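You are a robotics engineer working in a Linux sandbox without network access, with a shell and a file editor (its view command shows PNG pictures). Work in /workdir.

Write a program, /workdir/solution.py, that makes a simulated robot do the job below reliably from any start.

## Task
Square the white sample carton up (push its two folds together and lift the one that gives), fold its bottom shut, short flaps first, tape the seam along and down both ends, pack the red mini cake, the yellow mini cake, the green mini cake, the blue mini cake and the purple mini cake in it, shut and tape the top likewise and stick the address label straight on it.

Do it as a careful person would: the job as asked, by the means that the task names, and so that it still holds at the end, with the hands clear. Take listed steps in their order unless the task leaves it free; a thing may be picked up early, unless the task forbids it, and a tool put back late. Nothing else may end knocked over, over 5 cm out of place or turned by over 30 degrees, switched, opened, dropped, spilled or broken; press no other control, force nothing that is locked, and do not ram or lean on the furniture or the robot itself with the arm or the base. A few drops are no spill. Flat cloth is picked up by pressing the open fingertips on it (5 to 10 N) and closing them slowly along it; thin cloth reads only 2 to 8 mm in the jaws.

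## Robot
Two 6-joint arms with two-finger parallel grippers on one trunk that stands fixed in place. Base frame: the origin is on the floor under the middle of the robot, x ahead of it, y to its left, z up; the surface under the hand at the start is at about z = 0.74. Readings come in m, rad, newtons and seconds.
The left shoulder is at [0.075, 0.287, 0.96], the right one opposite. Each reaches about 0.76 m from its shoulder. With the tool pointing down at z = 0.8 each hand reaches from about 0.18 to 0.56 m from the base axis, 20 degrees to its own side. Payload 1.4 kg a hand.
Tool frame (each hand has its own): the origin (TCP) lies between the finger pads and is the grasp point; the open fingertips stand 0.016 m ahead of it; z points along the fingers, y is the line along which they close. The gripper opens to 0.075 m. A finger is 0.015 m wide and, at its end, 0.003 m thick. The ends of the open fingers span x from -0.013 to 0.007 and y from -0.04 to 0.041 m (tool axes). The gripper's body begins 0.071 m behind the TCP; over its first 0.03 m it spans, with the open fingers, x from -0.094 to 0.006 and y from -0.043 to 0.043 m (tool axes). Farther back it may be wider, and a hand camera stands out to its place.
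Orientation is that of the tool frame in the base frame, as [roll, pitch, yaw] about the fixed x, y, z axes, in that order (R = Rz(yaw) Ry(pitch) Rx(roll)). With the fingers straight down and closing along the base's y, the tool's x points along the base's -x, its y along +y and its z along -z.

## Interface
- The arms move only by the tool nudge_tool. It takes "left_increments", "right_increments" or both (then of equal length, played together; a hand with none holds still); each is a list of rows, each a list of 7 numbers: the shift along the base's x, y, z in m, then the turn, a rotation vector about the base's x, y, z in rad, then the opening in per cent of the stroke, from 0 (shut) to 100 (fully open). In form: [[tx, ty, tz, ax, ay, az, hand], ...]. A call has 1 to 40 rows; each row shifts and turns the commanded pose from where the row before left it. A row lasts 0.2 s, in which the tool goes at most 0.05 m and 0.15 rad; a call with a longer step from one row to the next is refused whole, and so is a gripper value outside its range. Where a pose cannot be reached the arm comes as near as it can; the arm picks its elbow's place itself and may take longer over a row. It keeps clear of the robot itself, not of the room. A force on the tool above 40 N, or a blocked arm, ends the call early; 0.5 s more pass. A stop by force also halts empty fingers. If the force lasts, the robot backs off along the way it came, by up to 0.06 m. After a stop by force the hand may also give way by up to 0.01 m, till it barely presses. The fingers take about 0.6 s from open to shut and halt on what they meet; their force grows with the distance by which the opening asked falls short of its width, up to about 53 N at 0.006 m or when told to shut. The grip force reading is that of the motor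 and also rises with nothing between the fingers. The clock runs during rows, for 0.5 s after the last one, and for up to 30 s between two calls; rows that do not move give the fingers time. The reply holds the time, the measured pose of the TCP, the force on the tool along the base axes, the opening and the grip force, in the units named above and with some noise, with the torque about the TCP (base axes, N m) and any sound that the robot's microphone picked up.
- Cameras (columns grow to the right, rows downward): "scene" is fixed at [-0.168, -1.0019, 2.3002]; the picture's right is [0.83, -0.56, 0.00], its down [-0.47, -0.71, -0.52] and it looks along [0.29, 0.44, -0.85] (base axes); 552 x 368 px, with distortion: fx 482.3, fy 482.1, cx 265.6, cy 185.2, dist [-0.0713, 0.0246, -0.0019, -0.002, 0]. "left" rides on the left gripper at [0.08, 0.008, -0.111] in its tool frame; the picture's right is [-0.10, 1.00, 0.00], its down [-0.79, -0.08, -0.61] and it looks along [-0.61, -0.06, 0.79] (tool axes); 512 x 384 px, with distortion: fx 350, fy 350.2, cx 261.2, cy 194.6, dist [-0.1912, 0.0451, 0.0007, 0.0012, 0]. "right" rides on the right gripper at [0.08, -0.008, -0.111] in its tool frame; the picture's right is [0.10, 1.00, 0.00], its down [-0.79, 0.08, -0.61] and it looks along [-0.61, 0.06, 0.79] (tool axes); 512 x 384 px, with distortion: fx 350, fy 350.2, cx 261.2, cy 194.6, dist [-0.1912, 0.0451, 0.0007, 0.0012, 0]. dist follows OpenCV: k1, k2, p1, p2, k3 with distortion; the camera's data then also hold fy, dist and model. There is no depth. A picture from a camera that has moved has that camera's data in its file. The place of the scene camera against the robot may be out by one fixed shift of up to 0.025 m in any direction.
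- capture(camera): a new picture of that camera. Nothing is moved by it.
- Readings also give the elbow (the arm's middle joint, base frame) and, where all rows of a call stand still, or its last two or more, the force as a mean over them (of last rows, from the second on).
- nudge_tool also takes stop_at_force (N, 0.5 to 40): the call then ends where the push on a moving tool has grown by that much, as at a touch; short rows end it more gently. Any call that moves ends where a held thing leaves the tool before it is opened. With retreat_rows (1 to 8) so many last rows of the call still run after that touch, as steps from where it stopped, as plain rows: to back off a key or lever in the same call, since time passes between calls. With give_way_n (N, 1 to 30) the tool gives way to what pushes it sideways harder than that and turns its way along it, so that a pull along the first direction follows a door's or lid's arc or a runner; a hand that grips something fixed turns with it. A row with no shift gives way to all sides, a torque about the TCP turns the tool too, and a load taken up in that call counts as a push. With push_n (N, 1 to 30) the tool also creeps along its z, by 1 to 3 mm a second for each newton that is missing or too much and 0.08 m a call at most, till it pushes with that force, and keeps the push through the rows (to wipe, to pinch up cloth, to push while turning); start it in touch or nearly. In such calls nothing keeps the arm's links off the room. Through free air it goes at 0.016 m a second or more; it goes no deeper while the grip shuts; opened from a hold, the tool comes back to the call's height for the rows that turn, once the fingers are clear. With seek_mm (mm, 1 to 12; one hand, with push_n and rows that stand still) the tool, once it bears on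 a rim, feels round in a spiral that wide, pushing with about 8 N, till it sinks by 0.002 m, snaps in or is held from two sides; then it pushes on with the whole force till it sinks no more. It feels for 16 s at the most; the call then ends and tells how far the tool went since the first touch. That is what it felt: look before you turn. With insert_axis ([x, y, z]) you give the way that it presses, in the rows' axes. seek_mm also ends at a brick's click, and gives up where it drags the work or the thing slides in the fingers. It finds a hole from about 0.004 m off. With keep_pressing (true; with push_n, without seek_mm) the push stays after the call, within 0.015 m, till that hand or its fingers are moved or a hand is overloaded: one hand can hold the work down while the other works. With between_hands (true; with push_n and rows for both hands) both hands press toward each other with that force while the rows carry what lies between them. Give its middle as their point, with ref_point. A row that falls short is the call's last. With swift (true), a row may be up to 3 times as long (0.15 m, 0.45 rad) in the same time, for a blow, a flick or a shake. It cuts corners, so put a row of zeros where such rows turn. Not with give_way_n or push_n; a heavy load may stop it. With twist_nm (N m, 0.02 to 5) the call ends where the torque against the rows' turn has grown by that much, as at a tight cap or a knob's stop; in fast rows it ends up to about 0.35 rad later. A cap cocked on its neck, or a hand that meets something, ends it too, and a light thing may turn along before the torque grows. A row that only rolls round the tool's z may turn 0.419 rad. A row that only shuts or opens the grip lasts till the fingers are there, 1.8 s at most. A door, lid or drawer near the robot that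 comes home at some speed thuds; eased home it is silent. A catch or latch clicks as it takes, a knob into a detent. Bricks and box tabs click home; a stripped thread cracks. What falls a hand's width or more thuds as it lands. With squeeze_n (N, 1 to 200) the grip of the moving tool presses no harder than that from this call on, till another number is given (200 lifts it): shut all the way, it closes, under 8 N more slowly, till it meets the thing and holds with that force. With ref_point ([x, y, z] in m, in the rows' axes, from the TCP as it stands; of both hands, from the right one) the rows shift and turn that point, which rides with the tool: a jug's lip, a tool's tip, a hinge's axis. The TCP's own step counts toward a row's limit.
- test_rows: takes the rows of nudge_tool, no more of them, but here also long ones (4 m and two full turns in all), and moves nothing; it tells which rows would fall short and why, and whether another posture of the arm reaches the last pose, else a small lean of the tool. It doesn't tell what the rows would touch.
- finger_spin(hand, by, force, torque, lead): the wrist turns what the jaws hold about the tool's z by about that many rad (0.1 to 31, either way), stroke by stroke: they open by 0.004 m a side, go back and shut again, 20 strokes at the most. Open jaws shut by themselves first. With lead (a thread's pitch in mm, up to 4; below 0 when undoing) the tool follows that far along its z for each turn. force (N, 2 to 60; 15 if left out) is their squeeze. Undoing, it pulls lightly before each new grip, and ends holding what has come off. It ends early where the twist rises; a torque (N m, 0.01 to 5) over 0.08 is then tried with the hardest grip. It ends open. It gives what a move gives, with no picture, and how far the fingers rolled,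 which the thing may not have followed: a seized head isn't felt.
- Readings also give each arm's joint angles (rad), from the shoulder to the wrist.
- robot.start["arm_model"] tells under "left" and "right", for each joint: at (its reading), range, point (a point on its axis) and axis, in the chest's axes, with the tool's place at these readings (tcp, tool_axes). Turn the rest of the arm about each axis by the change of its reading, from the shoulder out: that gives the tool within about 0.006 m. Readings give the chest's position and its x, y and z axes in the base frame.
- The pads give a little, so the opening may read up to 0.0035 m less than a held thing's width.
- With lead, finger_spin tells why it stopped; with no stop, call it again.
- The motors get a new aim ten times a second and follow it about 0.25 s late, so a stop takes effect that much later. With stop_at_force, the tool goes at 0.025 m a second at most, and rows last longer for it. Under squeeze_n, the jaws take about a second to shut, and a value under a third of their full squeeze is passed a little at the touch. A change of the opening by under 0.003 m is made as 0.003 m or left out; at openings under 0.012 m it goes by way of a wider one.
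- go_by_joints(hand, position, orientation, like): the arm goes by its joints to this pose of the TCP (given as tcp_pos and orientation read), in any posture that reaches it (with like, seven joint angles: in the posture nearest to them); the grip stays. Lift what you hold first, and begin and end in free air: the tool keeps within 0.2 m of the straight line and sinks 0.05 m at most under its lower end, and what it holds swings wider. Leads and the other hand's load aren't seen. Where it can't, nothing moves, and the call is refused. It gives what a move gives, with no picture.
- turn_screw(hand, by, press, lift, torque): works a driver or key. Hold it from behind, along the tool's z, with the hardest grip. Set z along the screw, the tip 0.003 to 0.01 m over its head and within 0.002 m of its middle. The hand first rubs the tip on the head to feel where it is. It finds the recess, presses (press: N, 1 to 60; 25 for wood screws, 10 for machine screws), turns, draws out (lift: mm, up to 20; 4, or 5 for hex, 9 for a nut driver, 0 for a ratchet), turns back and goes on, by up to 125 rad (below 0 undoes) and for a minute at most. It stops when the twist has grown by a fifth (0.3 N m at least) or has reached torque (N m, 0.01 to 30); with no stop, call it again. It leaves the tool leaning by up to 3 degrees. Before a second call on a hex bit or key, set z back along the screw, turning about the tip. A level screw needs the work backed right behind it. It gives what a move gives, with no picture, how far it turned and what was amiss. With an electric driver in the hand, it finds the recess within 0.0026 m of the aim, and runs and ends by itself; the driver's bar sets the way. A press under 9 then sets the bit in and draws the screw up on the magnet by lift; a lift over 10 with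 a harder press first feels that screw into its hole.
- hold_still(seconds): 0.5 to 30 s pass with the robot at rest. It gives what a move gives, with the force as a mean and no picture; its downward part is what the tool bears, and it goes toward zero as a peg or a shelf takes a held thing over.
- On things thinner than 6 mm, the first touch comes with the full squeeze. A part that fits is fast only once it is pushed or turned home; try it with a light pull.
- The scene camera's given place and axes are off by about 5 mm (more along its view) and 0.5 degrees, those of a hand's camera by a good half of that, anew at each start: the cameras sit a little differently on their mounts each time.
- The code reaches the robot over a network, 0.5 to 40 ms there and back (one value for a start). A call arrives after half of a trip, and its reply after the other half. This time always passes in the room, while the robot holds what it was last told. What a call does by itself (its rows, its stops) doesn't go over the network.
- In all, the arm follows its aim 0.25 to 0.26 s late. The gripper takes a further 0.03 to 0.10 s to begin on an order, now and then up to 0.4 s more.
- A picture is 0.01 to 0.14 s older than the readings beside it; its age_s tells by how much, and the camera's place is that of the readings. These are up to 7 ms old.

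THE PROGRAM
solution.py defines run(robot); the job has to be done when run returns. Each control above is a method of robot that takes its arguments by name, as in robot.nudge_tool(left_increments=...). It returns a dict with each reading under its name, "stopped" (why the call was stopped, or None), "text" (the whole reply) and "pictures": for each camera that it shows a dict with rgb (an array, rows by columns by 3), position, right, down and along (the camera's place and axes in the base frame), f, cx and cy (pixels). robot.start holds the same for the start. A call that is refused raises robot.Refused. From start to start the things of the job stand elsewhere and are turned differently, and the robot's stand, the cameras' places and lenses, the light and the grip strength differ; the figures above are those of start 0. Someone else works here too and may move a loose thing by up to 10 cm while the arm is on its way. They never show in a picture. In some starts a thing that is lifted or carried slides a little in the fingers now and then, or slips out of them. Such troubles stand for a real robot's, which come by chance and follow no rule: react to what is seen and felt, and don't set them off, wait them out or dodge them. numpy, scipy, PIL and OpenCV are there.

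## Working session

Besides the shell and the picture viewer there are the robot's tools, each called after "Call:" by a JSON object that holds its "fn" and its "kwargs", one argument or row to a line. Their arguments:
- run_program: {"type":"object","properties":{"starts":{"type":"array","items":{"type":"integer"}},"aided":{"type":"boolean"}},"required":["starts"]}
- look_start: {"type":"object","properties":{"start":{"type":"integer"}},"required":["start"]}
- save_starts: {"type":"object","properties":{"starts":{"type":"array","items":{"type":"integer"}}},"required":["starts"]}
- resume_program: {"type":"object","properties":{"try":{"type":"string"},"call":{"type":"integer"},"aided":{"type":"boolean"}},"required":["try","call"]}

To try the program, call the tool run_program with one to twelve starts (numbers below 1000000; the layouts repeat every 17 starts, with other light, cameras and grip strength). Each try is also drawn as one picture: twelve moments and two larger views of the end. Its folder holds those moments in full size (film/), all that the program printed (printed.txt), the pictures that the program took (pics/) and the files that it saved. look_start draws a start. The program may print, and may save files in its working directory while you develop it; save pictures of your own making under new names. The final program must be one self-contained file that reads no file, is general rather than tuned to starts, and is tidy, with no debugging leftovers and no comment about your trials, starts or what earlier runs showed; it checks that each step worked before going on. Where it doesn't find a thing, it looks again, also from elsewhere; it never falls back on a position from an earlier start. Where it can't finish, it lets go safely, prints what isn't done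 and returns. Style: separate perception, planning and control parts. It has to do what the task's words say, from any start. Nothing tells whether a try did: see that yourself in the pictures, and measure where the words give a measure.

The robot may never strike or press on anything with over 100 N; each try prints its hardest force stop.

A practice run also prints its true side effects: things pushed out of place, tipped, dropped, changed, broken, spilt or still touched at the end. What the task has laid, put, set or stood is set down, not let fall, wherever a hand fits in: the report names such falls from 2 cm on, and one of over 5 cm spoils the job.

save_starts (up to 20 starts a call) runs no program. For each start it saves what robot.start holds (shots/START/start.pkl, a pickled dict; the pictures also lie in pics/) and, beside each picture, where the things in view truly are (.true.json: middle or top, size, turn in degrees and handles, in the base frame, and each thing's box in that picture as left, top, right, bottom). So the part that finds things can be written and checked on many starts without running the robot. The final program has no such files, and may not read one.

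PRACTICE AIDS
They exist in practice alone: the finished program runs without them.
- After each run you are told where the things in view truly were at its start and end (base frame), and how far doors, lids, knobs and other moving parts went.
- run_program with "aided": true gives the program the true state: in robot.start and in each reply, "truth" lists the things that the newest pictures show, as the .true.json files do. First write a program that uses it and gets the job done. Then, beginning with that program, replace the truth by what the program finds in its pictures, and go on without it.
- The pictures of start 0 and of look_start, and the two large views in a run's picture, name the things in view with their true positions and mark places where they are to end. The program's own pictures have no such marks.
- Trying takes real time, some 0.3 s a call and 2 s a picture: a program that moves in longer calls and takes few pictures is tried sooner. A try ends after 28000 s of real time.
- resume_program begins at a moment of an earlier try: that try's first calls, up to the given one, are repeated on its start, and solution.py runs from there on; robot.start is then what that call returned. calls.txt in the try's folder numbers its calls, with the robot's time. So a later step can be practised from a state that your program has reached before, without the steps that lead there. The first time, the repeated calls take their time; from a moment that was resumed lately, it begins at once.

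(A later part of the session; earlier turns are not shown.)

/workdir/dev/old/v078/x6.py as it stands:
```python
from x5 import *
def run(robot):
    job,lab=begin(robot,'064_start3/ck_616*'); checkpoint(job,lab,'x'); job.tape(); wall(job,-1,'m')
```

```bash
cd /workdir/dev; cat worker.py; cat things.py
```

```text
from plans import *


# =====================================================================================
# Control: looking at the things and handling the loose ones
# =====================================================================================
SURVEY = {
    "left": [(-0.4, -0.4, 2.1, 1.3, 1.3, -1.6), (0.8, 0.1, 2.1, 1.1, 2.4, -1.0), (0.6, 0.3, 1.4, 1.2, 1.8, -0.8),
             (0.6, 0.1, 1.6, 1.0, 1.6, 0.4), (0.4, -0.4, 2.3, 0.4, 1.2, 1.7), (0.2, 0.0, 2.2, 0.3, 0.8, 1.4),
             (0.2, 0.4, 1.7, 1.3, 0.8, 1.6), (0.0, 0.0, 1.5, 1.4, 1.57, 0.0)],
    "right": [(0.7, -0.1, 2.2, 0.5, 2.4, -0.9), (0.0, -0.2, 2.2, 0.7, 2.3, -1.8), (-0.8, 0.4, 1.4, 1.3, 1.6, -1.1),
              (-0.8, 0.0, 2.1, 0.9, 0.9, 1.4), (-0.3, 0.0, 1.7, 1.3, 1.8, 1.6), (0.4, 0.2, 1.3, 1.4, 1.5, 1.5),
              (0.2, 0.3, 1.9, 0.8, 0.8, 1.8), (0.0, -0.1, 1.5, 1.3, 1.57, 0.0)]}
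SIGHT = {"left": unit(vec(0.25, -0.6, -0.75)), "right": unit(vec(0.4, 0.3, -0.85))}
LOOKOUTS = (("left", 0.4, 0.05), ("right", 0.42, -0.55), ("left", 0.6, 0.2), ("right", 0.3, -0.25), ("left", 0.62, -0.1),
            ("right", 0.65, -0.4), ("left", 0.3, 0.3), ("right", 0.45, -0.1))


def confirm(condition, otherwise):
    if not condition:
        raise Failure(otherwise)


class Worker:
    """Keeps track of where the things are, and takes and puts the loose ones."""

    def __init__(self, robot):
        self.arms = Mover(robot)
        self.things = self.arms.things
        self.palettes = {}
        self.seen = []      # the evidence of the last look
        self.guesses = []   # states in which the present motion may leave the carton
        self.loads = {}     # for a hand that holds something: its name, the thing where it lay, and the tool's pose in its frame
        self.gun_home = None

    @property
    def carton(self):
        return self.things["carton"]

    # ---- looking -------------------------------------------------------------------
    def survey(self):
        """Look over the whole table, calibrate the arms on it and find the things."""
        arms, views = self.arms, []
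        arms.swing({hand: [PARK[hand]] for hand in SIDE})
        for hand in SIDE:
            for posture in SURVEY[hand]:
                arms.jump(hand, vec(*posture))
                arms.rest()
                views.append(arms.look(hand))
            arms.jump(hand, PARK[hand])
        models, misfit = calibrate(views)
        confirm(misfit < 1.5, "the views of the table do not fit together")
        arms.adopt(models)
        self.palettes = {hand: Palette([view for view in views if view.hand == hand]) for hand in SIDE}
        self.things.update(find_things([Evidence(view, self.palettes[view.hand]) for view in views]))
        for name in SOUGHT:
            self.known(name)

    def look(self, hands, on_wood=None):
        arms = self.arms
        arms.rest()
        self.seen = [Evidence(arms.look(hand), self.palettes[hand], arms.spheres(OTHER[hand], arms.where(OTHER[hand])), on_wood) for hand in hands]
        return self.seen

    def view_from(self, hands, target, distance=0.42, sight=None):
        def viewpoints(hands):
            return {hand: plan_view(self.arms, hand, target, SIGHT[hand] if sight is None else sight, distance) for hand in hands}

        try:
            self.arms.travel(viewpoints(hands), STROKE)
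        except Failure:
            for hand in hands:
                self.arms.travel(viewpoints([hand]), STROKE)

    def look_for(self, name, thing):
        """Search the whole table for a thing, from more and more places."""
        evidences, others = [], [other for key, other in self.things.items() if key not in (name, "table")]
        for hand, x, y in LOOKOUTS:
            with contextlib.suppress(Failure):
                self.park(OTHER[hand])
                self.view_from([hand], vec(x, y, TABLE_Z), 0.5, vec(x - 0.2, 0, -0.7))
                evidences += self.look([hand])
                found = find_anywhere(thing, evidences, self.things["bench"], others)
                if found:
                    self.things[name] = found
                    return found
        raise Failure("the %s is not to be found" % (name + " cake" * (name in COLOURS)))

    def known(self, name):
        return self.things.get(name) or self.look_for(name, SOUGHT[name])

    def still_there(self, name, hand, tolerance, **options):
        """Measure a thing anew from where the hand is. One that does not show is no longer known."""
        expected = self.things.pop(name)
        found = find(expected, self.look([hand]), **options)
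        confirm(found, "the %s is gone from its place" % (name + " cake" * (name in COLOURS)))
        self.things[name] = found
        return separation(found, expected) < tolerance

    def see(self, name, hand, distance):
        for _ in range(3):
            self.view_from([hand], self.known(name).middle, distance)
            if self.still_there(name, hand, 0.04):
                break
        return self.things[name]

    def see_carton(self, *guesses, hands=tuple(SIDE)):
        """Measure the carton anew, and note loose things that have moved. The given hands are free to move for a good view."""
        guesses, self.guesses = guesses or self.guesses or [self.carton], []
        for _ in range(3):
            self.things["carton"] = guesses[0]
            self.view_from(hands, guesses[0].middle)
            self.look(SIDE, lambda points: np.abs(self.things["bench"].inside(points) - 0.25) < 0.25)
            self.things["carton"] = find_carton(guesses, self.seen)
            if norm(self.carton.middle - guesses[0].middle) < 0.05:
                break
            guesses = [self.carton]
        if likeness(self.carton, self.seen) < 0.6:
            self.look_for("carton", self.carton)
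        self.things.update(find_moved({name: self.things[name] for name in ("gun", *COLOURS) if name in self.things}, self.seen))
        return self.carton

    # ---- small motions -------------------------------------------------------------
    def park(self, *hands):
        away = [hand for hand in hands if np.abs(self.arms.posture(hand) - PARK[hand]).max() > 0.02]
        self.arms.travel({hand: PARK[hand] for hand in away})

    def move(self, paths, **options):
        stop = self.arms.follow(paths, **options)
        confirm(not stop, "an arm was stopped: %s" % stop)

    def go(self, hand, *path, **options):
        self.move({hand: path}, **options)

    def arrive(self, hand, T, **options):
        self.go(hand, T, **options)
        self.arms.settle({hand: T})

    def pinch(self, paths):
        """Hands come by the first pose of their paths to the second, and take a flap there."""
        arms, poses = self.arms, {hand: path[1] for hand, path in paths.items()}
        arms.travel({hand: path[0] for hand, path in paths.items()}, PINCH_OPENING)
        self.move({hand: [T] for hand, T in poses.items()}, speed=0.08)
        arms.settle(poses, 0.003, 2)
        self.move({hand: [Step(arms.aimed(hand), opening=0)] for hand in poses}, rest=3)
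        for hand in poses:
            confirm(0.0012 < arms.width(hand) < 0.009, "the %s hand has missed the flap" % hand)

    def withdraw(self, hand):
        """Open a hand and draw it back from whatever it touches."""
        arms, here = self.arms, self.arms.where(hand)
        arms.go(hand, here)
        arms.let_go(hand, min(STROKE, max(PINCH_OPENING, arms.width(hand) + 0.01)))
        for T in (raised(drawn_back(here, 0.04), 0.015), raised(drawn_back(here, 0.05), 0.08)):
            if arms.merits(hand, T, without=("carton",), alone=False) > 0:
                arms.go(hand, T)

    def recover(self):
        """After a trouble: stop pressing, put back what the hands still hold, draw them away and look at the carton."""
        arms = self.arms
        arms.follow({hand: [arms.where(hand)] for hand in self.loads or SIDE})
        for hand in list(self.loads):
            if arms.width(hand) < self.loads[hand][1].THICKNESS:
                del self.loads[hand]
            elif self.loads[hand][0] in COLOURS:
                arms.go(hand, raised(arms.where(hand), max(0, TABLE_Z + 0.24 - arms.where(hand)[2, 3])))
        for hand in sorted(SIDE, key=lambda hand: hand not in self.loads):
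            with contextlib.suppress(Failure):
                self.put_down(hand) if hand in self.loads else self.withdraw(hand)
        self.park(*(set(SIDE) - set(self.loads)))
        for hand in list(self.loads):
            self.put_down(hand)
        for hand in SIDE:
            arms.grip(hand, STROKE, 1, squeeze_n=200)
        if "carton" in self.things:
            self.see_carton(self.carton, *self.guesses)

    # ---- loose things --------------------------------------------------------------
    def lift(self, hand, name, grip, height, speed):
        thing = self.things.pop(name)
        self.loads[hand] = name, thing, grip
        self.arms.take(hand, carried(inv(grip), thing.BALLS), thing.MASS, tf(inv(grip), thing.CENTRE))
        self.go(hand, raised(thing.T @ grip, height), speed=speed)

    def put_down(self, hand, T=None):
        """Set what the hand holds on the table, with the tool at T or else where it was taken."""
        arms, (name, thing, grip) = self.arms, self.loads[hand]
        T = thing.T @ grip if T is None else T
        arms.travel({hand: raised(T, 0.05)}, speed=0.14, turn=0.5)
        self.go(hand, raised(T, 0.015), speed=0.08)
        arms.settle({hand: raised(T, 0.015)}, 0.004, 1)
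        self.go(hand, Step(raised(arms.aimed(hand), -0.016), -5 * thing.MASS * EZ, tf(inv(grip), thing.CENTRE)), speed=0.04)
        del self.loads[hand]
        self.things[name] = thing.moved_to(T @ inv(grip))
        arms.let_go(hand, min(STROKE, arms.width(hand) + 0.028))
        self.go(hand, raised(T, 0.06))
        arms.grip(hand, STROKE, 1, squeeze_n=200)

    def pick_cake(self, hand, name, tilt):
        """Take a cake with the given tilt of the tool."""
        arms, grips = self.arms, cake_grips([CAKE_TILTS[tilt]], CAKE_YAWS)
        for _ in range(3):
            cake = self.things[name]
            swing = np.abs(arms.model[hand].rough_joints(cake.T @ grips) - arms.posture(hand)).max(1)
            grip = best(grips, cake_merits(arms, hand, name, cake.T)[tilt], "take the %s cake" % name, 0.15, -0.005 * swing)
            arms.travel({hand: raised(cake.T @ grip, 0.06)}, CAKE_OPENING)
            if self.still_there(name, hand, 0.015):
                break
        T = self.things[name].T @ grip
        self.go(hand, raised(T, 0.04), raised(T, 0.002), speed=0.08)
        arms.settle({hand: T})
        arms.grip(hand, 0, 8, squeeze_n=3)
        confirm(0.044 < arms.width(hand) < 0.06, "the %s cake is not in the hand" % name)
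        self.lift(hand, name, grip, 0.07, 0.1)

    def move_cake(self, name, zone, tilts=None):
        hand, tilt, there = plan_cake_move(self.arms, name, zone, tilts)
        self.park(OTHER[hand])
        self.pick_cake(hand, name, tilt)
        self.put_down(hand, there)

    def take_gun(self, grip):
        arms = self.arms
        for _ in range(3):
            gun = self.see("gun", "right", 0.36)
            require(gun_merits(arms, gun, grip[None])[0], "take the tape gun")
            arms.travel({"right": raised(gun.T @ grip, 0.07)}, STROKE)
            if stays(gun, self.look(["right"])):
                break
        self.go("right", Step(raised(gun.T @ grip, 0.05), opening=0.05), gun.T @ grip, speed=0.08)
        arms.settle({"right": gun.T @ grip})
        arms.grip("right", 0, 5)
        confirm(0.017 < arms.width("right") < 0.031, "the tape gun is not in the hand")
        self.gun_home = self.gun_home or gun
        self.lift("right", "gun", grip, 0.05, 0.05)

    def move_gun(self, places, liking, taping=False):
        grip, place = plan_gun_move(self.arms, self.things["gun"], places, liking, taping)
        self.take_gun(grip)
        self.put_down("right", place.T @ grip)

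    def stage_gun(self):
        """Lay the gun so that the hand can take it for taping."""
        gun = self.known("gun")
        if gun_merits(self.arms, gun, TAPING_GRIP[None])[0] < 0.03:
            places = gun_places((22, 28, 34, 40))
            self.move_gun(places, [-separation(place, self.gun_home or gun) for place in places], True)

    def return_gun(self):
        home = self.gun_home
        if home and separation(self.known("gun"), home) > 0.02:
            nearer = unit((arm_base("right") - home.middle) * vec(1, 1, 0))
            self.move_gun([home.moved_to(shifted(home.T, shift * nearer)) for shift in (0, 0.012, 0.024)], (0, -1, -2))
            confirm(separation(self.see("gun", "right", 0.36), home) < 0.05, "the tape gun is not back in its place")

    def clear(self, zone):
        """Move the cakes and the gun away from the zone's points, and fetch cakes that the carton would hem in."""
        arms = self.arms
        for name in COLOURS:
            if self.known(name) and (clearance(arms, zone, [name]) < 0.012 or hemmed_in(arms, name)):
                self.move_cake(name, zone)
        gun = self.known("gun")
        if clearance(arms, zone, ["gun"]) < 0.012:
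            places = [place for place in gun_places((0, 12, 24, 30, 36)) if min(block.distance(zone).min() for block in place.blocks()) > 0.02]
            self.move_gun(places, [0.2 * (gun_merits(arms, place, TAPING_GRIP[None])[0] > 0.06) - separation(place, gun) for place in places])
from planning import *


# =====================================================================================
# The things of the job
# =====================================================================================
LENGTH, WIDTH, HEIGHT, FLAP, CARD = 0.2435, 0.1735, 0.101, 0.086, 0.0035
SHORT_HEIGHT = HEIGHT - 2 * CARD
END, TOP, FLOOR = (LENGTH + CARD) / 2, (HEIGHT + CARD) / 2, (CARD - SHORT_HEIGHT) / 2
LEFT_FLAP, RIGHT_FLAP, NEAR_FLAP, FAR_FLAP = (1, 0, -1), (1, 0, 1), (1, 1, -1), (1, 1, 1)
LONG_FLAPS, SHORT_FLAPS = (NEAR_FLAP, FAR_FLAP), (LEFT_FLAP, RIGHT_FLAP)
FLAT = 88 * DEG


class Thing:
    """Something on the table. Its blocks keep the arms away; its solids say how it looks.
    SIZE is its extent about its MIDDLE, and TURN how far it has to be turned either way to look for it."""
    MIDDLE, SIZE, TURN = vec(0, 0, 0), 0.1, PI

    def __init__(self, T):
        self.T = T

    @property
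    def middle(self):
        return tf(self.T, self.MIDDLE)

    def at(self, x, y, z):
        return tf(self.T, (x, y, z))

    def moved_to(self, T):
        twin = copy.copy(self)
        twin.T = T
        return twin


class Carton(Thing):
    """The carton's frame lies in its middle, x along the seam and z through the end that is being worked on.
    Flaps are named (end, axis, side); their angles count inward from the wall. Shear is what it lacks of being square."""
    SIZE, TURN = 0.25, 80 * DEG

    def __init__(self, T, flaps=None, shear=0.0):
        super().__init__(T)
        self.shear = shear
        self.flaps = dict(flaps or {(end, axis, side): 0.0 for end in (1, -1) for axis in (0, 1) for side in (1, -1)})

    def folded(self, flaps):
        return Carton(self.T, {**self.flaps, **flaps}, self.shear)

    def closed(self, angle=PI / 2):
        """The carton with level short flaps and the long ones at the angle."""
        return self.folded({key: angle if key in LONG_FLAPS else PI / 2 for key in LONG_FLAPS + SHORT_FLAPS})

    def sheared(self, shear):
        """The carton with another shear; a lying one keeps the wall under it in place."""
        return lying_carton(*footing(self), shear, self.flaps) if self.lies else Carton(self.T, self.flaps, shear)

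    @property
    def lies(self):
        return abs(self.T[2, 2]) < 0.5

    @property
    def shut(self):
        return min(self.flaps[key] for key in LONG_FLAPS) > 75 * DEG

    @property
    def gapes(self):
        """Whether the opening is square and the long flaps lean well away from it."""
        return max(self.flaps[key] for key in LONG_FLAPS) < -12 * DEG and abs(self.shear) < 5 * DEG

    @property
    def gap(self):
        """Where the free edges of the long flaps stand, across the seam."""
        return [key[2] * (WIDTH / 2 - FLAP * np.sin(self.flaps[key])) for key in LONG_FLAPS]

    @property
    def traps_short_flaps(self):
        return min(self.flaps[key] for key in SHORT_FLAPS) > 68 * DEG and self.flaps[FAR_FLAP] > 28 * DEG

    def other_end(self):
        """The same carton with its frame turned to the other end."""
        flaps = {(-end, axis, -side if axis else side): angle for (end, axis, side), angle in self.flaps.items()}
        return Carton(self.T @ pose(R=rx(PI)), flaps, -self.shear)

    def hinge(self, end, axis, side):
        """Frame on a flap's crease: x outward, z along the wall toward the flap."""
        skew = rz(-self.shear)
        if axis:
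            middle, outward = skew[:, 1] * WIDTH / 2 * side + end * HEIGHT / 2 * EZ, side * EY
        else:
            middle, outward = EX * LENGTH / 2 * side + end * SHORT_HEIGHT / 2 * EZ, side * skew[:, 0]
        return self.T @ pose(middle, frame(end * EZ, x=outward))

    def flap(self, key, angle=None):
        """The crease's frame, turned inward with its flap."""
        return self.hinge(*key) @ pose(R=ry(-(self.flaps[key] if angle is None else angle)))

    def blocks(self, without=(), without_walls=(), trim=0.0):
        blocks = []
        for key in self.flaps:
            half, height = (WIDTH, LENGTH)[key[1]] / 2 - trim, (SHORT_HEIGHT, HEIGHT)[key[1]]
            if key[0] == 1 and key not in without_walls:
                blocks.append(Block(self.hinge(*key), (-CARD / 2, CARD / 2), (-half, half), (-height, 0), "white"))
            if key not in without:
                blocks.append(Block(self.flap(key), (-CARD / 2, CARD / 2), (2 * trim - half, half - 2 * trim), (trim, FLAP), "white"))
        return blocks

    def solids(self):
        return self.blocks(trim=0.002)

    def points(self):
        """Points on the outlines of the walls and flaps."""
        outline = np.array([(0, y, z) for y in np.linspace(-1, 1, 7) for z in (-1, 0, 1)])
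        return np.concatenate([tf(block.T, outline * block.half) for block in self.blocks()])


def on_table(place, yaw=0.0, height=0.0):
    return pose((place[0], place[1], TABLE_Z + height), rz(yaw))


def lying(yaw):
    """Axes of a carton that lies on a long wall with its working end toward the robot."""
    return rz(yaw) @ rx(PI / 2)


def lying_carton(place, yaw, shear, flaps=None):
    """A carton on its long wall, the middle of that wall at the place."""
    middle = vec(np.sin(shear) * WIDTH / 2, CARD / 2 + max(0.003, np.cos(shear) * WIDTH / 2), 0)
    return Carton(pose((place[0], place[1], TABLE_Z), lying(yaw)) @ pose(middle), flaps, shear)


def footing(carton):
    """Place and yaw of the wall on which a carton lies."""
    return carton.at(-np.sin(carton.shear) * WIDTH / 2, 0, 0)[:2], azimuth(carton.T[:3, 0])


def ready_to_pack(site):
    """A carton that stands on its shut bottom with its long flaps spread."""
    return Carton(site @ pose(TOP * EZ, rx(PI))).closed().other_end().folded({key: -25 * DEG for key in LONG_FLAPS})


class Gun(Thing):
    """The tape gun's frame lies in its roller, x from the handle to the roller, y toward the roll and z along the roller."""
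    MASS, CENTRE, MIDDLE = 0.42, vec(-0.125, 0.045, 0), vec(-0.1415, 0.0505, 0)
    ROLLER, HALF_WIDTH, SIZE, THICKNESS = 0.012, 0.029, 0.16, 0.012
    BALLS = np.vstack([balls((0, 0, -0.015), (0, 0, 0.015), 0.015, 2), balls((-0.03, 0.012, 0), (-0.055, 0.015, 0), 0.027, 2),
                       [np.r_[vec(-0.1045, 0.059, 0) + 0.031 * heading(a), 0.029] for a in np.arange(8) * PI / 4],
                       balls((-0.15, 0.005, -0.011), (-0.15, 0.09, -0.011), 0.018, 3), balls((-0.17, 0.032, 0), (-0.283, 0.032, 0), 0.017, 5)])

    @classmethod
    def lying_at(cls, place, yaw):
        return cls(on_table(place, yaw, cls.HALF_WIDTH) @ pose(-cls.MIDDLE))

    def points(self):
        return tf(self.T, [(x, y, z) for z in (-0.025, 0.025) for x, y in (
            (0.012, 0), (-0.02, 0.04), (-0.06, -0.005), (-0.06, 0.09), (-0.1045, 0.113), (-0.15, 0.095), (-0.15, 0), (-0.22, 0.032), (-0.295, 0.032))])

    def blocks(self):
        return [Block(self.T, (-0.158, -0.05), (0.0, 0.113), (-0.029, 0.029)), Block(self.T, (-0.06, 0.012), (-0.012, 0.04), (-0.029, 0.029)),
                Block(self.T, (-0.295, -0.15), (0.021, 0.043), (-0.029, 0.017))]

    def solids(self):
        axle = self.T @ pose((-0.1045, 0.059, 0))
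        return [Block(self.T, (-0.293, -0.166), (0.023, 0.043), (-0.016, 0.016), "red"),
                Drum(axle, 0.036, (0.02, 0.0235), "red"), Drum(axle, 0.054, (-0.025, 0.023), "brown")]


class Cake(Thing):
    """A mini cake; its frame lies in the middle of its base."""
    RADIUS, HEIGHT, MIDDLE, SIZE, TURN = 0.0275, 0.04, vec(0, 0, 0.02), 0.06, 0
    MASS, CENTRE, THICKNESS = 0.015, MIDDLE, 0.03
    BALLS = np.array([np.r_[0.009 * heading(a)[:2], 0.02, 0.02] for a in np.arange(4) * PI / 2])

    def __init__(self, T, colour):
        super().__init__(T)
        self.colour = colour

    def blocks(self):
        return [Drum(self.T, self.RADIUS, (0, self.HEIGHT))]

    def solids(self):
        return [Drum(self.T, 0.0255, (0.026, 0.037), self.colour), Drum(self.T, 0.008, (0.03, 0.0372), self.colour),
                Drum(self.T, 0.0272, (0.009, 0.027), "white")]


class Feeder(Thing):
    """The label feeder; its frame lies in the middle of the label, x from the free end inward."""
    LABEL, HEIGHT, MIDDLE = vec(0.114, 0.076), 0.075, vec(0.02, 0, -0.02)

    def blocks(self):
        return [Block(self.T, (-0.033, 0.087), (-0.06, 0.06), (-self.HEIGHT, 0)), self.solids()[1]]

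    def solids(self):
        return [Block(self.T, (-0.026, 0.081), (-0.058, 0.058), (-self.HEIGHT, -0.001), "black"),
                Block(self.T, (-0.057, 0.057), (-0.038, 0.038), (-0.0005, 0), "white")]


class Bench(Thing):
    """The table top; its frame lies on the near edge, x inward."""

    def inside(self, points):
        """How far points lie behind the near edge."""
        return tf(inv(self.T), points)[..., 0]

    def blocks(self):
        return [Block(self.T, (0.68, 1), (-1, 1), (0, 0.2))]


class Board(Thing):
    """The board with the instructions; its frame lies in the middle of its foot, x away from the robot."""

    def blocks(self):
        return [Block(self.T @ pose(R=ry(12 * DEG)), (0, 0.2), (-0.23, 0.23), (-0.1, 0.33))]


def carried(T, spheres):
    return np.c_[tf(T, spheres[:, :3]), spheres[:, 3]]


def separation(a, b):
    """How far apart two places of a thing are, with turns counted in."""
    return norm(a.middle - b.middle) + 0.1 * norm(difference(a.T, b.T)[3:])


def stands_at(thing, site, distance, angle):
    off = difference(thing.T, site)
    return norm(off[:2]) < distance and abs(off[5]) < angle
```

```bash
cd /workdir/dev; cat finders.py; sed -n 395,476p plans.py; cat x6.py
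```

```text
from things import *


# =====================================================================================
# Perception: finding the things
# =====================================================================================
COLOURS = ("red", "yellow", "green", "blue", "purple")
HUES = {"red": (0, 14, 0.5), "brown": (30, 9, 0.56), "yellow": (47, 9, 0.56), "green": (100, 32, 0.3),
        "blue": (225, 18, 0.52), "purple": (302, 26, 0.33), "wood": (35, 14, 0.18)}
WOOD = vec(0.96, 0.85, 0.72)
SOUGHT = {"gun": Gun.lying_at((0, 0), 0), "carton": lying_carton((0, 0), -PI / 2, FLAT), "feeder": Feeder(on_table((0, 0), 0, Feeder.HEIGHT)),
          **{colour: Cake(on_table((0, 0)), colour) for colour in COLOURS}}


class Palette:
    """What white looks like to a hand's camera, and which of its pixels the open gripper covers."""

    def __init__(self, views):
        grid = plane_grid(on_table((0, 0)), (0.3, 0.7), (-0.8, 0.4), 0.01)
        rgb = np.concatenate([view.sample(view.rgb, view.project(grid)).reshape(-1, 3) for view in views]) + 1.0
        r, g, b = np.log(rgb).T
        self.white = np.median(rgb[(rgb[:, 0] > 100) & (np.abs(r - b - 0.32) < 0.17) & (2 * g > r + b)], 0) / WOOD
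        value = np.sort([(view.rgb / self.white).max(2) for view in views], 0)
        dark = cv2.morphologyEx(((value[-2] < 0.5) & (value[-4] < 0.4)).astype(np.uint8), cv2.MORPH_CLOSE, np.ones((15, 15)))
        self.gripper = cv2.dilate(dark, np.ones((9, 9))) > 0


class Evidence:
    """What the pixels of a view say about colours and edges. Dark pixels on the spheres (of the other arm) say nothing."""

    def __init__(self, view, palette, spheres=None, on_wood=None):
        self.view, self.maps = view, {}
        self.rgb = cv2.GaussianBlur((view.rgb / palette.white).astype(np.float32), (0, 0), 0.7)
        height, width = self.rgb.shape[:2]
        pixels = np.mgrid[1.5:height:4, 1.5:width:4][::-1].transpose(1, 2, 0)
        rays = view.rays(pixels.reshape(-1, 2))
        rays /= np.linalg.norm(rays, axis=1)[:, None]

        def as_image(values):
            return cv2.resize(values.reshape(pixels.shape[:2]).astype(np.float32), (width, height))

        hidden = palette.gripper
        if spheres is not None:
            centres, radii = spheres[0][0] - view.eye, spheres[1] + 0.008
            behind = (rays @ centres.T > np.sqrt(np.maximum((centres ** 2).sum(1) - radii ** 2, 0))).any(1)
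            hidden = hidden | (cv2.dilate(as_image(behind) * (self.rgb.max(2) < 0.5), np.ones((9, 9))) > 0)
        self.known = np.pad(~hidden[3:-3, 3:-3], 3).astype(np.float32)
        ground = view.eye + rays * ((TABLE_Z - view.eye[2]) / np.minimum(rays[:, 2:], -1e-6))
        self.on_wood = 1.0 if on_wood is None else as_image(on_wood(ground))

    def colour(self, name):
        """An image that is 1 where the view speaks for this colour and -1 where it speaks against it."""
        if name not in self.maps:
            hue, saturation, value = cv2.split(cv2.cvtColor(self.rgb, cv2.COLOR_RGB2HSV))
            if name == "white":
                pale = saturation < 0.18
                verdict = np.where(pale, 0.15 + 0.85 * self.on_wood, np.minimum(self.colour("brown"), 0)) * (value > 0.28)
            elif name == "black":
                verdict = np.where((value < 0.45) & (saturation * value < 0.15), 1, -1)
            else:
                middle, spread, least = HUES[name]
                verdict = np.where((np.abs(wrap(hue - middle, 360)) < spread) & (saturation > least) & (saturation * value > 0.07), 1, -1)
            self.maps[name] = (verdict * self.known).astype(np.float32)
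        return self.maps[name]

    def shades(self, blur):
        """Brightness, warmth and greenness, blurred."""
        if blur not in self.maps:
            mixture = np.array([[0.3, 0.4, 0.3], [1.5, 0, -1.5], [-0.75, 1.5, -0.75]], np.float32)
            self.maps[blur] = cv2.GaussianBlur(cv2.transform(np.log(self.rgb + 0.08), mixture), (0, 0), blur)
        return self.maps[blur]

    def colour_at(self, name, points):
        """The verdicts on a colour at points given by (row, column, xyz)."""
        return self.view.sample(self.colour(name), self.view.project(points))

    def edges_at(self, pieces, blur):
        """How clearly pieces of edge, given by (row, column, end, xyz), show; below 0 where they do not."""
        ends = self.view.project(pieces).astype(np.float32)
        first, along = ends[:, :, 0], ends[:, :, 1] - ends[:, :, 0]
        across = along[..., ::-1] * np.float32([1, -1]) * (blur / (np.linalg.norm(along, axis=-1, keepdims=True) + 1e-6))
        spots = [first + part * along for part in (0.15, 0.5, 0.85)]
        steps = np.array([self.view.sample(self.shades(blur), uv + across) - self.view.sample(self.shades(blur), uv - across) for uv in spots])
        contrast = np.maximum(np.linalg.norm(steps.mean(0), axis=-1) - 0.7 * np.sqrt(steps.var(0).sum(-1)), 0)
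        return (contrast / (contrast + 0.12) - 0.2) * self.view.sample(self.known, spots[0]) * self.view.sample(self.known, spots[2])


class Outline:
    """Spots on the faces and pieces of the edges of a thing that can be seen from an eye."""
    EDGE_WIDTH = 0.04

    def __init__(self, thing, eye, solids=None, count=26):
        solids = solids or thing.solids()
        step = 2 * thing.SIZE / count
        screen = pose(thing.middle, frame(thing.middle - eye, x=(0.31, 0.53, 0.17)))
        rays = plane_grid(screen, (-thing.SIZE, thing.SIZE), (-thing.SIZE, thing.SIZE), step).reshape(-1, 3) - eye
        pieces = np.concatenate([solid.edges() for solid in solids])
        reach = np.array([solid.hit(eye, np.r_[rays, pieces.mean(1) - eye]) for solid in solids])
        nearest, colours = reach.min(0), np.array([solid.colour for solid in solids])[reach[:, :len(rays)].argmin(0)]
        self.pieces, nearest = pieces[nearest[len(rays):] > 0.998], nearest[:len(rays)]
        self.spots = {colour: eye + rays[chosen] * nearest[chosen, None] for colour in set(colours)
                      for chosen in [(colours == colour) & np.isfinite(nearest)] if chosen.any()}
        self.area = step ** 2
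        ends = (self.pieces - eye) @ screen[:3, :3]
        ends = ends[..., :2] / ends[..., 2:]
        length = np.linalg.norm(ends[:, 1] - ends[:, 0], axis=1) + 1e-9
        along, offset = (ends[:, 1] - ends[:, 0]) / length[:, None], ends.mean(1)[:, None] - ends.mean(1)
        overlap = ((along @ along.T) ** 8 * np.exp(-((offset * along[:, ::-1] * (1, -1)).sum(2) / 0.012) ** 2)
                   * np.maximum(1 - np.abs((offset * along).sum(2)) / length, 0))
        self.edge_areas = self.EDGE_WIDTH * np.minimum(length * norm(thing.middle - eye), 0.04) / np.maximum(overlap.sum(1), 1)

    def agreement(self, evidence, moves, blur=None):
        """For each of the moves, the area (m2) of the thing that the evidence then speaks for; with a blur, edges count too."""
        def after(points):
            return (points.reshape(-1, 3) @ moves[:, :3, :3].transpose(0, 2, 1) + moves[:, None, :3, 3]).reshape(len(moves), *points.shape)

        total = self.area * sum(evidence.colour_at(colour, after(spots)).sum(1) for colour, spots in self.spots.items())
        if blur and len(self.pieces):
            total = total + evidence.edges_at(after(self.pieces), blur) @ self.edge_areas
        return total


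def slides(about, xs, ys, angles):
    """All moves along the table by these shifts and turns."""
    x, y, angle = (values.ravel() for values in np.meshgrid(xs, ys, angles))
    moves = np.tile(np.eye(4), (len(x), 1, 1))
    moves[:, :3, :3] = turns(2, angle)
    moves[:, :3, 3] = about - moves[:, :3, :3] @ about + np.c_[x, y, 0 * x]
    return moves


def around(reach, step):
    return np.arange(-round(reach / step), round(reach / step) + 1) * step


def agreement(thing, evidences, blur, moves=np.eye(4)[None]):
    solids = thing.solids()
    return sum(Outline(thing, evidence.view.eye, solids).agreement(evidence, moves, blur) for evidence in evidences)


def nudged(thing, evidences, step, blur):
    """The thing slid to the nearest place where it agrees best with the pictures."""
    for _ in range(3):
        steps = around(2 * step, step)
        moves = slides(thing.middle, steps, steps, steps / (0.6 * thing.SIZE) if thing.TURN else [0])
        last, thing = thing, thing.moved_to(moves[agreement(thing, evidences, blur, moves).argmax()] @ thing.T)
        if separation(last, thing) < 1.9 * step:
            break
    return thing


def rough_places(thing, evidences, reach, turn, count, eye=None, free=None):
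    """The likeliest distinct places of a thing, by colours alone, within a reach (x, y) and a turn of where it is thought to be."""
    step = 0.008 + 0.04 * thing.SIZE
    moves = slides(thing.middle, around(reach[0], step), around(reach[1], step), around(turn, step / (0.6 * thing.SIZE)))
    if free:
        moves = moves[free((moves @ np.r_[thing.middle, 1])[:, :3])]
    scores = np.zeros(len(moves))
    for evidence in evidences:
        outline = Outline(thing, evidence.view.eye if eye is None else eye, count=18)
        shown = np.flatnonzero(evidence.view.shows(evidence.view.project((moves @ np.r_[thing.middle, 1])[:, :3]), -80))
        for chosen in np.array_split(shown, len(shown) // 2000 + 1) if len(shown) else ():
            scores[chosen] += outline.agreement(evidence, moves[chosen])
    marks, places = np.concatenate([moves @ np.r_[thing.middle + 0.5 * thing.SIZE * side * EX, 1] for side in (-1, 1)], 1), []
    for _ in range(count):
        places.append(thing.moved_to(moves[scores.argmax()] @ thing.T))
        scores[np.linalg.norm(marks - marks[scores.argmax()], axis=1) < 3 * step] = -9
    return places


def likeness(thing, evidences, shown=0.6):
    """The share of a thing's surface that has its colours, of what the pictures show; that counts as no less than `shown` of one view."""
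    spots = [(evidence, colour, points[None]) for evidence in evidences for colour, points in Outline(thing, evidence.view.eye).spots.items()]
    fitting = np.concatenate([evidence.colour_at(colour, points)[0] > 0 for evidence, colour, points in spots])
    visible = sum(evidence.view.sample(evidence.known, evidence.view.project(points)).sum() for evidence, _, points in spots)
    return fitting.sum() / max(visible, shown * len(fitting) / len(evidences))


def find(thing, evidences, reach=0.12, turn=35 * DEG, shown=0.6):
    """A rigid thing near where it is thought to be, or None."""
    found = rough_places(thing, evidences, (reach, reach), min(turn, thing.TURN), 2)
    for step, blur in ((0.004, 3), (0.001, 1.2)):
        found = [nudged(thing, evidences, step, blur) for thing in found]
    thing = max(found, key=lambda thing: agreement(thing, evidences, 1.2))
    return thing if likeness(thing, evidences, shown) > 0.6 else None


def reshaped(carton, expected, evidences, reach, turn, step, blur):
    """The carton with the shear and the flap angles, within a reach of its own, that agree best with the pictures."""
    def worth(variant):
        surprise = sum(abs(variant.flaps[key] - expected.flaps[key]) for key in variant.flaps) + abs(variant.shear - expected.shear)
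        return agreement(variant, evidences, blur) - 0.002 * surprise

    if carton.shut:
        return nudged(carton.closed(), evidences, step, blur)
    shears = np.unique(np.minimum(carton.shear + around(reach / 2.5, turn / 1.5), FLAT))
    carton = max((nudged(carton.sheared(shear), evidences, step, blur) for shear in shears), key=worth)
    for key in () if carton.shear > 60 * DEG else LONG_FLAPS + SHORT_FLAPS:
        angles = np.unique(np.clip(carton.flaps[key] + around(reach, turn), -60 * DEG, (80 if key in LONG_FLAPS else 104) * DEG))
        carton = max((carton.folded({key: angle}) for angle in angles), key=worth)
    return nudged(carton, evidences, step, blur)


def find_carton(guesses, evidences):
    """The carton, starting from guesses of its state; the first is the likeliest."""
    results = []
    for guess in guesses:
        found = [nudged(carton, evidences, 0.006, 4) for carton in [guess] + rough_places(guess, evidences, (0.13, 0.13), 35 * DEG, 2)]
        carton = max(found, key=lambda carton: agreement(carton, evidences, 4))
        for reach, turn, step, blur in ((48, 8, 0.004, 3), (32, 4, 0.002, 2), (4, 2, 0.001, 1.3)):
            carton = reshaped(carton, guess, evidences, reach * DEG, turn * DEG, step, blur)
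        results.append(carton)
    return max(results, key=lambda carton: agreement(carton, evidences, 1.3) + 0.005 * (carton is results[0])
               + 0.05 * carton.shut * taped_share(carton, evidences, -0.115, 0.115))


def find_border(evidences, T, reach, turn, half_length, inner, outer):
    """The frame, near T, of a straight border on the table with one colour (name, sign) behind it and another before it."""
    moves = T @ slides(vec(0, 0, 0), around(reach[0], 0.005), around(reach[1], 0.02), around(turn, 0.004 / half_length))
    band = np.array([(x, y, 0, 1) for x in (0.003, 0.012, 0.03) for y in np.linspace(-half_length, half_length, 14)])
    scores = 0
    for (colour, sign), side in ((inner, 1), (outer, -1)):
        points = ((band * (side, 1, 1, 1)) @ moves.transpose(0, 2, 1))[..., :3]
        scores = scores + sign * np.tanh(sum(evidence.colour_at(colour, points) for evidence in evidences) / 2).sum(1)
    return moves[scores.argmax()]


def showing(evidences, point):
    return [evidence for evidence in evidences if evidence.view.shows(evidence.view.project(point), -30)]


def has_left(thing, evidence):
    """Whether bare wood shows where a thing is thought to be."""
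    spots = Outline(thing, evidence.view.eye).spots
    return np.concatenate([(evidence.colour_at("wood", points[None]) > 0) & (evidence.colour_at(colour, points[None]) < 0)
                           for colour, points in spots.items()], 1).mean() > 0.6


def has_moved(thing, evidences):
    """Whether the pictures speak clearly for another place of a large thing than the one where it is thought to be."""
    found = find(thing, evidences, shown=0.2) or thing
    return separation(found, thing) > 0.025 and agreement(found, evidences, 3) > 1.1 * agreement(nudged(thing, evidences, 0.002, 3), evidences, 3)


def find_moved(things, evidences):
    """Those of the named things that have left their places and show elsewhere."""
    moved_things = {}
    for name, thing in things.items():
        views = [evidence for evidence in evidences if has_left(thing, evidence)]
        found = find(thing, views, shown=0.8) if views else None
        if found and separation(found, thing) > 0.02:
            moved_things[name] = found
    return moved_things


def stays(thing, evidences):
    """Whether what little the pictures show of a thing is where it is thought to be."""
    return likeness(thing, evidences, 0.05) > 0.6


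def find_anywhere(thing, evidences, bench, others):
    """A rigid thing anywhere on the bench beside the other things, from views of the whole table, or None."""
    def free(points):
        return np.all([np.abs(bench.inside(points) - 0.3) < 0.3] + [block.distance(points) > 0 for other in others for block in other.blocks()], 0)

    thing = thing.moved_to(shifted(thing.T, np.r_[vec(0.48, -0.2) - thing.middle[:2], 0]))
    places = rough_places(thing, evidences, (0.32, 0.68), thing.TURN, 3, thing.middle + 2 * EZ, free)
    found = [find(place, showing(evidences, place.middle), 0.02, 10 * DEG) for place in places if showing(evidences, place.middle)]
    return max(filter(None, found), key=lambda thing: agreement(thing, showing(evidences, thing.middle), 1.2), default=None)


def find_things(evidences):
    """Whatever views of the whole table show of the things as they are laid out for the job."""
    bench = Bench(find_border(evidences, on_table((0.28, -0.2)), (0.2, 0), 16 * DEG, 0.55, ("wood", 1), ("wood", -1)))
    board = Board(find_border(evidences, bench.T @ pose((0.52, 0, 0)), (0.08, 0.22), 12 * DEG, 0.2, ("white", 1), ("wood", 1)))
    things = {"bench": bench, "board": board}
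    for name, thing in SOUGHT.items():
        thing = find_anywhere(thing, evidences, bench, things.values())
        if thing:
            things[name] = thing
    return things


def share(colour, evidences, T, x_range, y_range):
    """The share of a rectangle in the xy plane of T that has the colour, in the view from its z side that shows most of that.
    Up to half of the rectangle may be hidden."""
    grid = plane_grid(T, x_range, y_range, 0.003)
    return max([(evidence.colour_at(colour, grid) > 0).mean() / max(evidence.view.sample(evidence.known, evidence.view.project(grid)).mean(), 0.5)
                for evidence in evidences if unit(evidence.view.eye - T[:3, 3]) @ T[:3, 2] > 0.2], default=0)


def holds(carton, colour, evidences):
    """Whether the top of a cake shows inside the open carton."""
    return share(colour, evidences, carton.T @ pose((FLOOR + 0.035) * EZ), (-0.115, 0.115), (-0.08, 0.08)) > 0.015


def taped_share(carton, evidences, first, last):
    """The share of the seam between two places along it on which tape shows."""
    return share("brown", evidences, carton.T @ pose(TOP * EZ), (first, last), (-0.007, 0.008))


def taped_depth(carton, evidences, side):
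    """How far the tape reaches down an end wall."""
    wall = carton.T @ pose((side * END, 0, TOP), frame(side * EX, x=-EZ))
    depths = np.arange(0.015, 0.05, 0.003)
    return next((depth for depth in depths if share("brown", evidences, wall, (depth, depth + 0.001), (-0.05, 0.05)) < 0.25), depths[-1])
    merits = [min(label_merits(arms, site).max(), 10 * clearance(arms, site.points(), others)) for site in sites]
    return best(sites, merits, "take the label", 0.05, -0.01 * np.arange(len(sites)))


def plan_gun_move(arms, gun, places, liking, taping=False):
    """A grip on the gun and one of the places (guns) to put it; for taping, one where the taping grip fits."""
    others = [name for name in arms.things if name not in ("gun", "table")]
    first, found = gun_merits(arms, gun, CARRYING_GRIPS), (-9, None, None)
    for k in np.argsort(-np.asarray(liking)):
        place = places[k]
        merit = 10 * min(clearance(arms, place.points(), others), arms.things["bench"].inside(tf(place.T, Gun.CENTRE)) - 0.05)
        if merit > found[0]:
            merits = gun_merits(arms, place, CARRYING_GRIPS)
            both = np.minimum(first, merits)
            chosen = np.argmax(np.minimum(both, 0.06) + 0.01 * both - 0.2 * np.abs(CARRYING_GRIPS[:, 2, 1]))
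            merit = min(merit, merits[chosen] + 0.03, merits[0] if taping else 9)
            if merit > found[0] and first[chosen] > -0.04:
                found = (merit, CARRYING_GRIPS[chosen], place)
        if found[0] > 0.08:
            break
    require(found[0], "move the tape gun")
    return found[1:]


def gun_places(yaws):
    return [Gun.lying_at((x, y), yaw * DEG) for x in np.arange(0.36, 0.53, 0.02) for y in np.arange(-0.72, -0.55, 0.02) for yaw in yaws]


WALL_RUN, TOP_RUN = END + Gun.ROLLER, TOP + Gun.ROLLER
TAPE_PATH = [
    # roller x, z; least and most raise of the handle; force along x, z
    (WALL_RUN + 0.035, TOP - 0.047, 115, 135, 0, 0),
    (WALL_RUN + 0.012, TOP - 0.047, 115, 135, 0, 0),
    (WALL_RUN + 0.004, TOP - 0.047, 115, 135, 0, 0),
    (WALL_RUN, TOP - 0.047, 115, 135, -6, 0),
    (WALL_RUN, TOP - 0.03, 115, 135, -6, 1),
    (WALL_RUN, TOP - 0.014, 110, 130, -6, 1),
    (WALL_RUN, TOP - 0.012, 110, 130, -0.7, 1),
    (WALL_RUN, TOP_RUN + 0.001, 105, 120, 0, 1),
    (END - 0.001, TOP_RUN + 0.003, 95, 110, -0.5, 0),
    (END - 0.007, TOP_RUN, 90, 105, -0.5, -8),
    (END - 0.05, TOP_RUN, 80, 100, -1, -10),
    (0.03, TOP_RUN, 80, 100, -1, -11),
    (-0.02, TOP_RUN, 70, 95, -1, -11),
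    (-0.065, TOP_RUN, 60, 90, -1, -11),
    (-0.095, TOP_RUN, 50, 75, -1, -9),
    (-END + 0.01, TOP_RUN, 45, 60, -0.5, -8),
    (-END + 0.006, TOP_RUN, 35, 50, -0.5, -1),
    (-WALL_RUN - 0.006, TOP_RUN, 30, 40, -1, 0),
    (-WALL_RUN - 0.006, TOP - 0.004, 25, 35, -0.5, -0.5),
    (-WALL_RUN - 0.003, TOP - 0.013, 25, 35, 0, -0.7),
    (-WALL_RUN, TOP - 0.014, 25, 35, 6, -0.7),
    (-WALL_RUN, TOP - 0.03, 25, 30, 6, -0.7),
    (-WALL_RUN, TOP - 0.04, 25, 30, 6, -0.7),
    (-WALL_RUN, TOP - 0.047, 25, 30, 6, -0.7)]
HAND_OVER, HOLDING_FORCE = 11, 17
GRIP_GIVE, ROLLER_DRIFT = 0.004, 0.004  # how far the gun gives way upward and sideways as it presses on the top


def plan_taping(arms, carton, grip):
    """The raise of the gun's handle (degrees) at each point of the tape's path, and the least merit."""
    raises = np.arange(25, 140, 5)
    merits = []
    for x, z, least, most, _, _ in TAPE_PATH:
        row = arms.merits("right", [gun_upright(carton, x, z, raised) @ grip for raised in raises], 0.022, ("carton", "gun"), ends=0)
        merits.append([np.where((raises >= least) & (raises <= most), np.minimum(row, 0.25) - 0.0005 * np.abs(raises - (least + most) / 2), -1)])
    _, chosen, merit = roomiest(np.array(merits), 6)
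    return raises[chosen], merit


def plan_hold(arms, carton, steps):
    """A fingertip of the left hand that holds the carton down beside the gun's steps, no nearer to the edge than it has to be.
    The robot keeps the commanded postures apart, so these need room as well as the true ones."""
    poses, merits = presses(arms, "left", carton, [(x, y) for x in (-0.098, -0.08) for y in (0.046, 0.054, 0.061, 0.068)])
    centres, radii = arms.spheres("right", [step.T for step in steps], 0.022)
    merits = kept_apart(arms, "left", poses, merits, 0, (centres, radii + 0.008))
    require(merits.max(), "hold the carton")
    chosen = np.argsort(-merits)[:min(250, np.sum(merits > -0.05))]
    poses, (centres, radii) = poses[chosen], arms.commanded_spheres("right", steps, 0.022)
    own = arms.commanded_spheres("left", [Step(T, -HOLDING_FORCE * EZ) for T in poses], 0)
    merits = np.minimum(merits[chosen], 10 * np.min([gaps_between(own, (row[None], radii + 0.028)) for row in centres], 0))
    return best(poses, merits, "hold the carton", 0.14, -0.03 * poses[:, 2, 2] - 4 * (poses @ np.r_[TIP, 1])[:, :3] @ carton.T[:3, 1])
from drive import *
def hover(job):
    arms,carton=job.arms,job.carton
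    job.take_gun(TAPING_GRIP)
    for x,z,r,aim,sight,dist in ((.05,.05,118,(END+.03,0,TOP+.06),(1,0,-.8),.42),(.05,.05,118,(END+.03,0,TOP+.05),(1,0,-1.3),.38),(.04,.08,110,(END+.04,0,TOP+.09),(1,0,-.6),.42)):
        arms.travel({'right':gun_upright(carton,WALL_RUN+x,TOP+z,r)@TAPING_GRIP},speed=.15,turn=.5)
        job.view_from(['left'],carton.at(*aim),dist,carton.T[:3,:3]@vec(*sight))
        job.look(['left']); print(tf(inv(carton.T)@arms.aimed('left'),(.08,0,-.111)))
        if isinstance(job,DevJob): job.keep('sight',expected=Gun(arms.where('right')@inv(TAPING_GRIP)),true=job.true('carton',carton),gun=dict(arms.robot.truth['red tape gun']))
def run(robot,ck):
    lab=Lab(robot)
    class S: start=pickle.load(open(ck,'rb'))['reading']
    job=DevJob(S); job.arms.robot=lab; load_checkpoint(job,lab,ck); job.see_carton(); job.attempt(lambda: hover(job))
if __name__=='__main__':
    import dry
    Job.close=hover; dry.dry('/workdir/runs/078_start149/ck_237_bottom.pkl','bottom')
```

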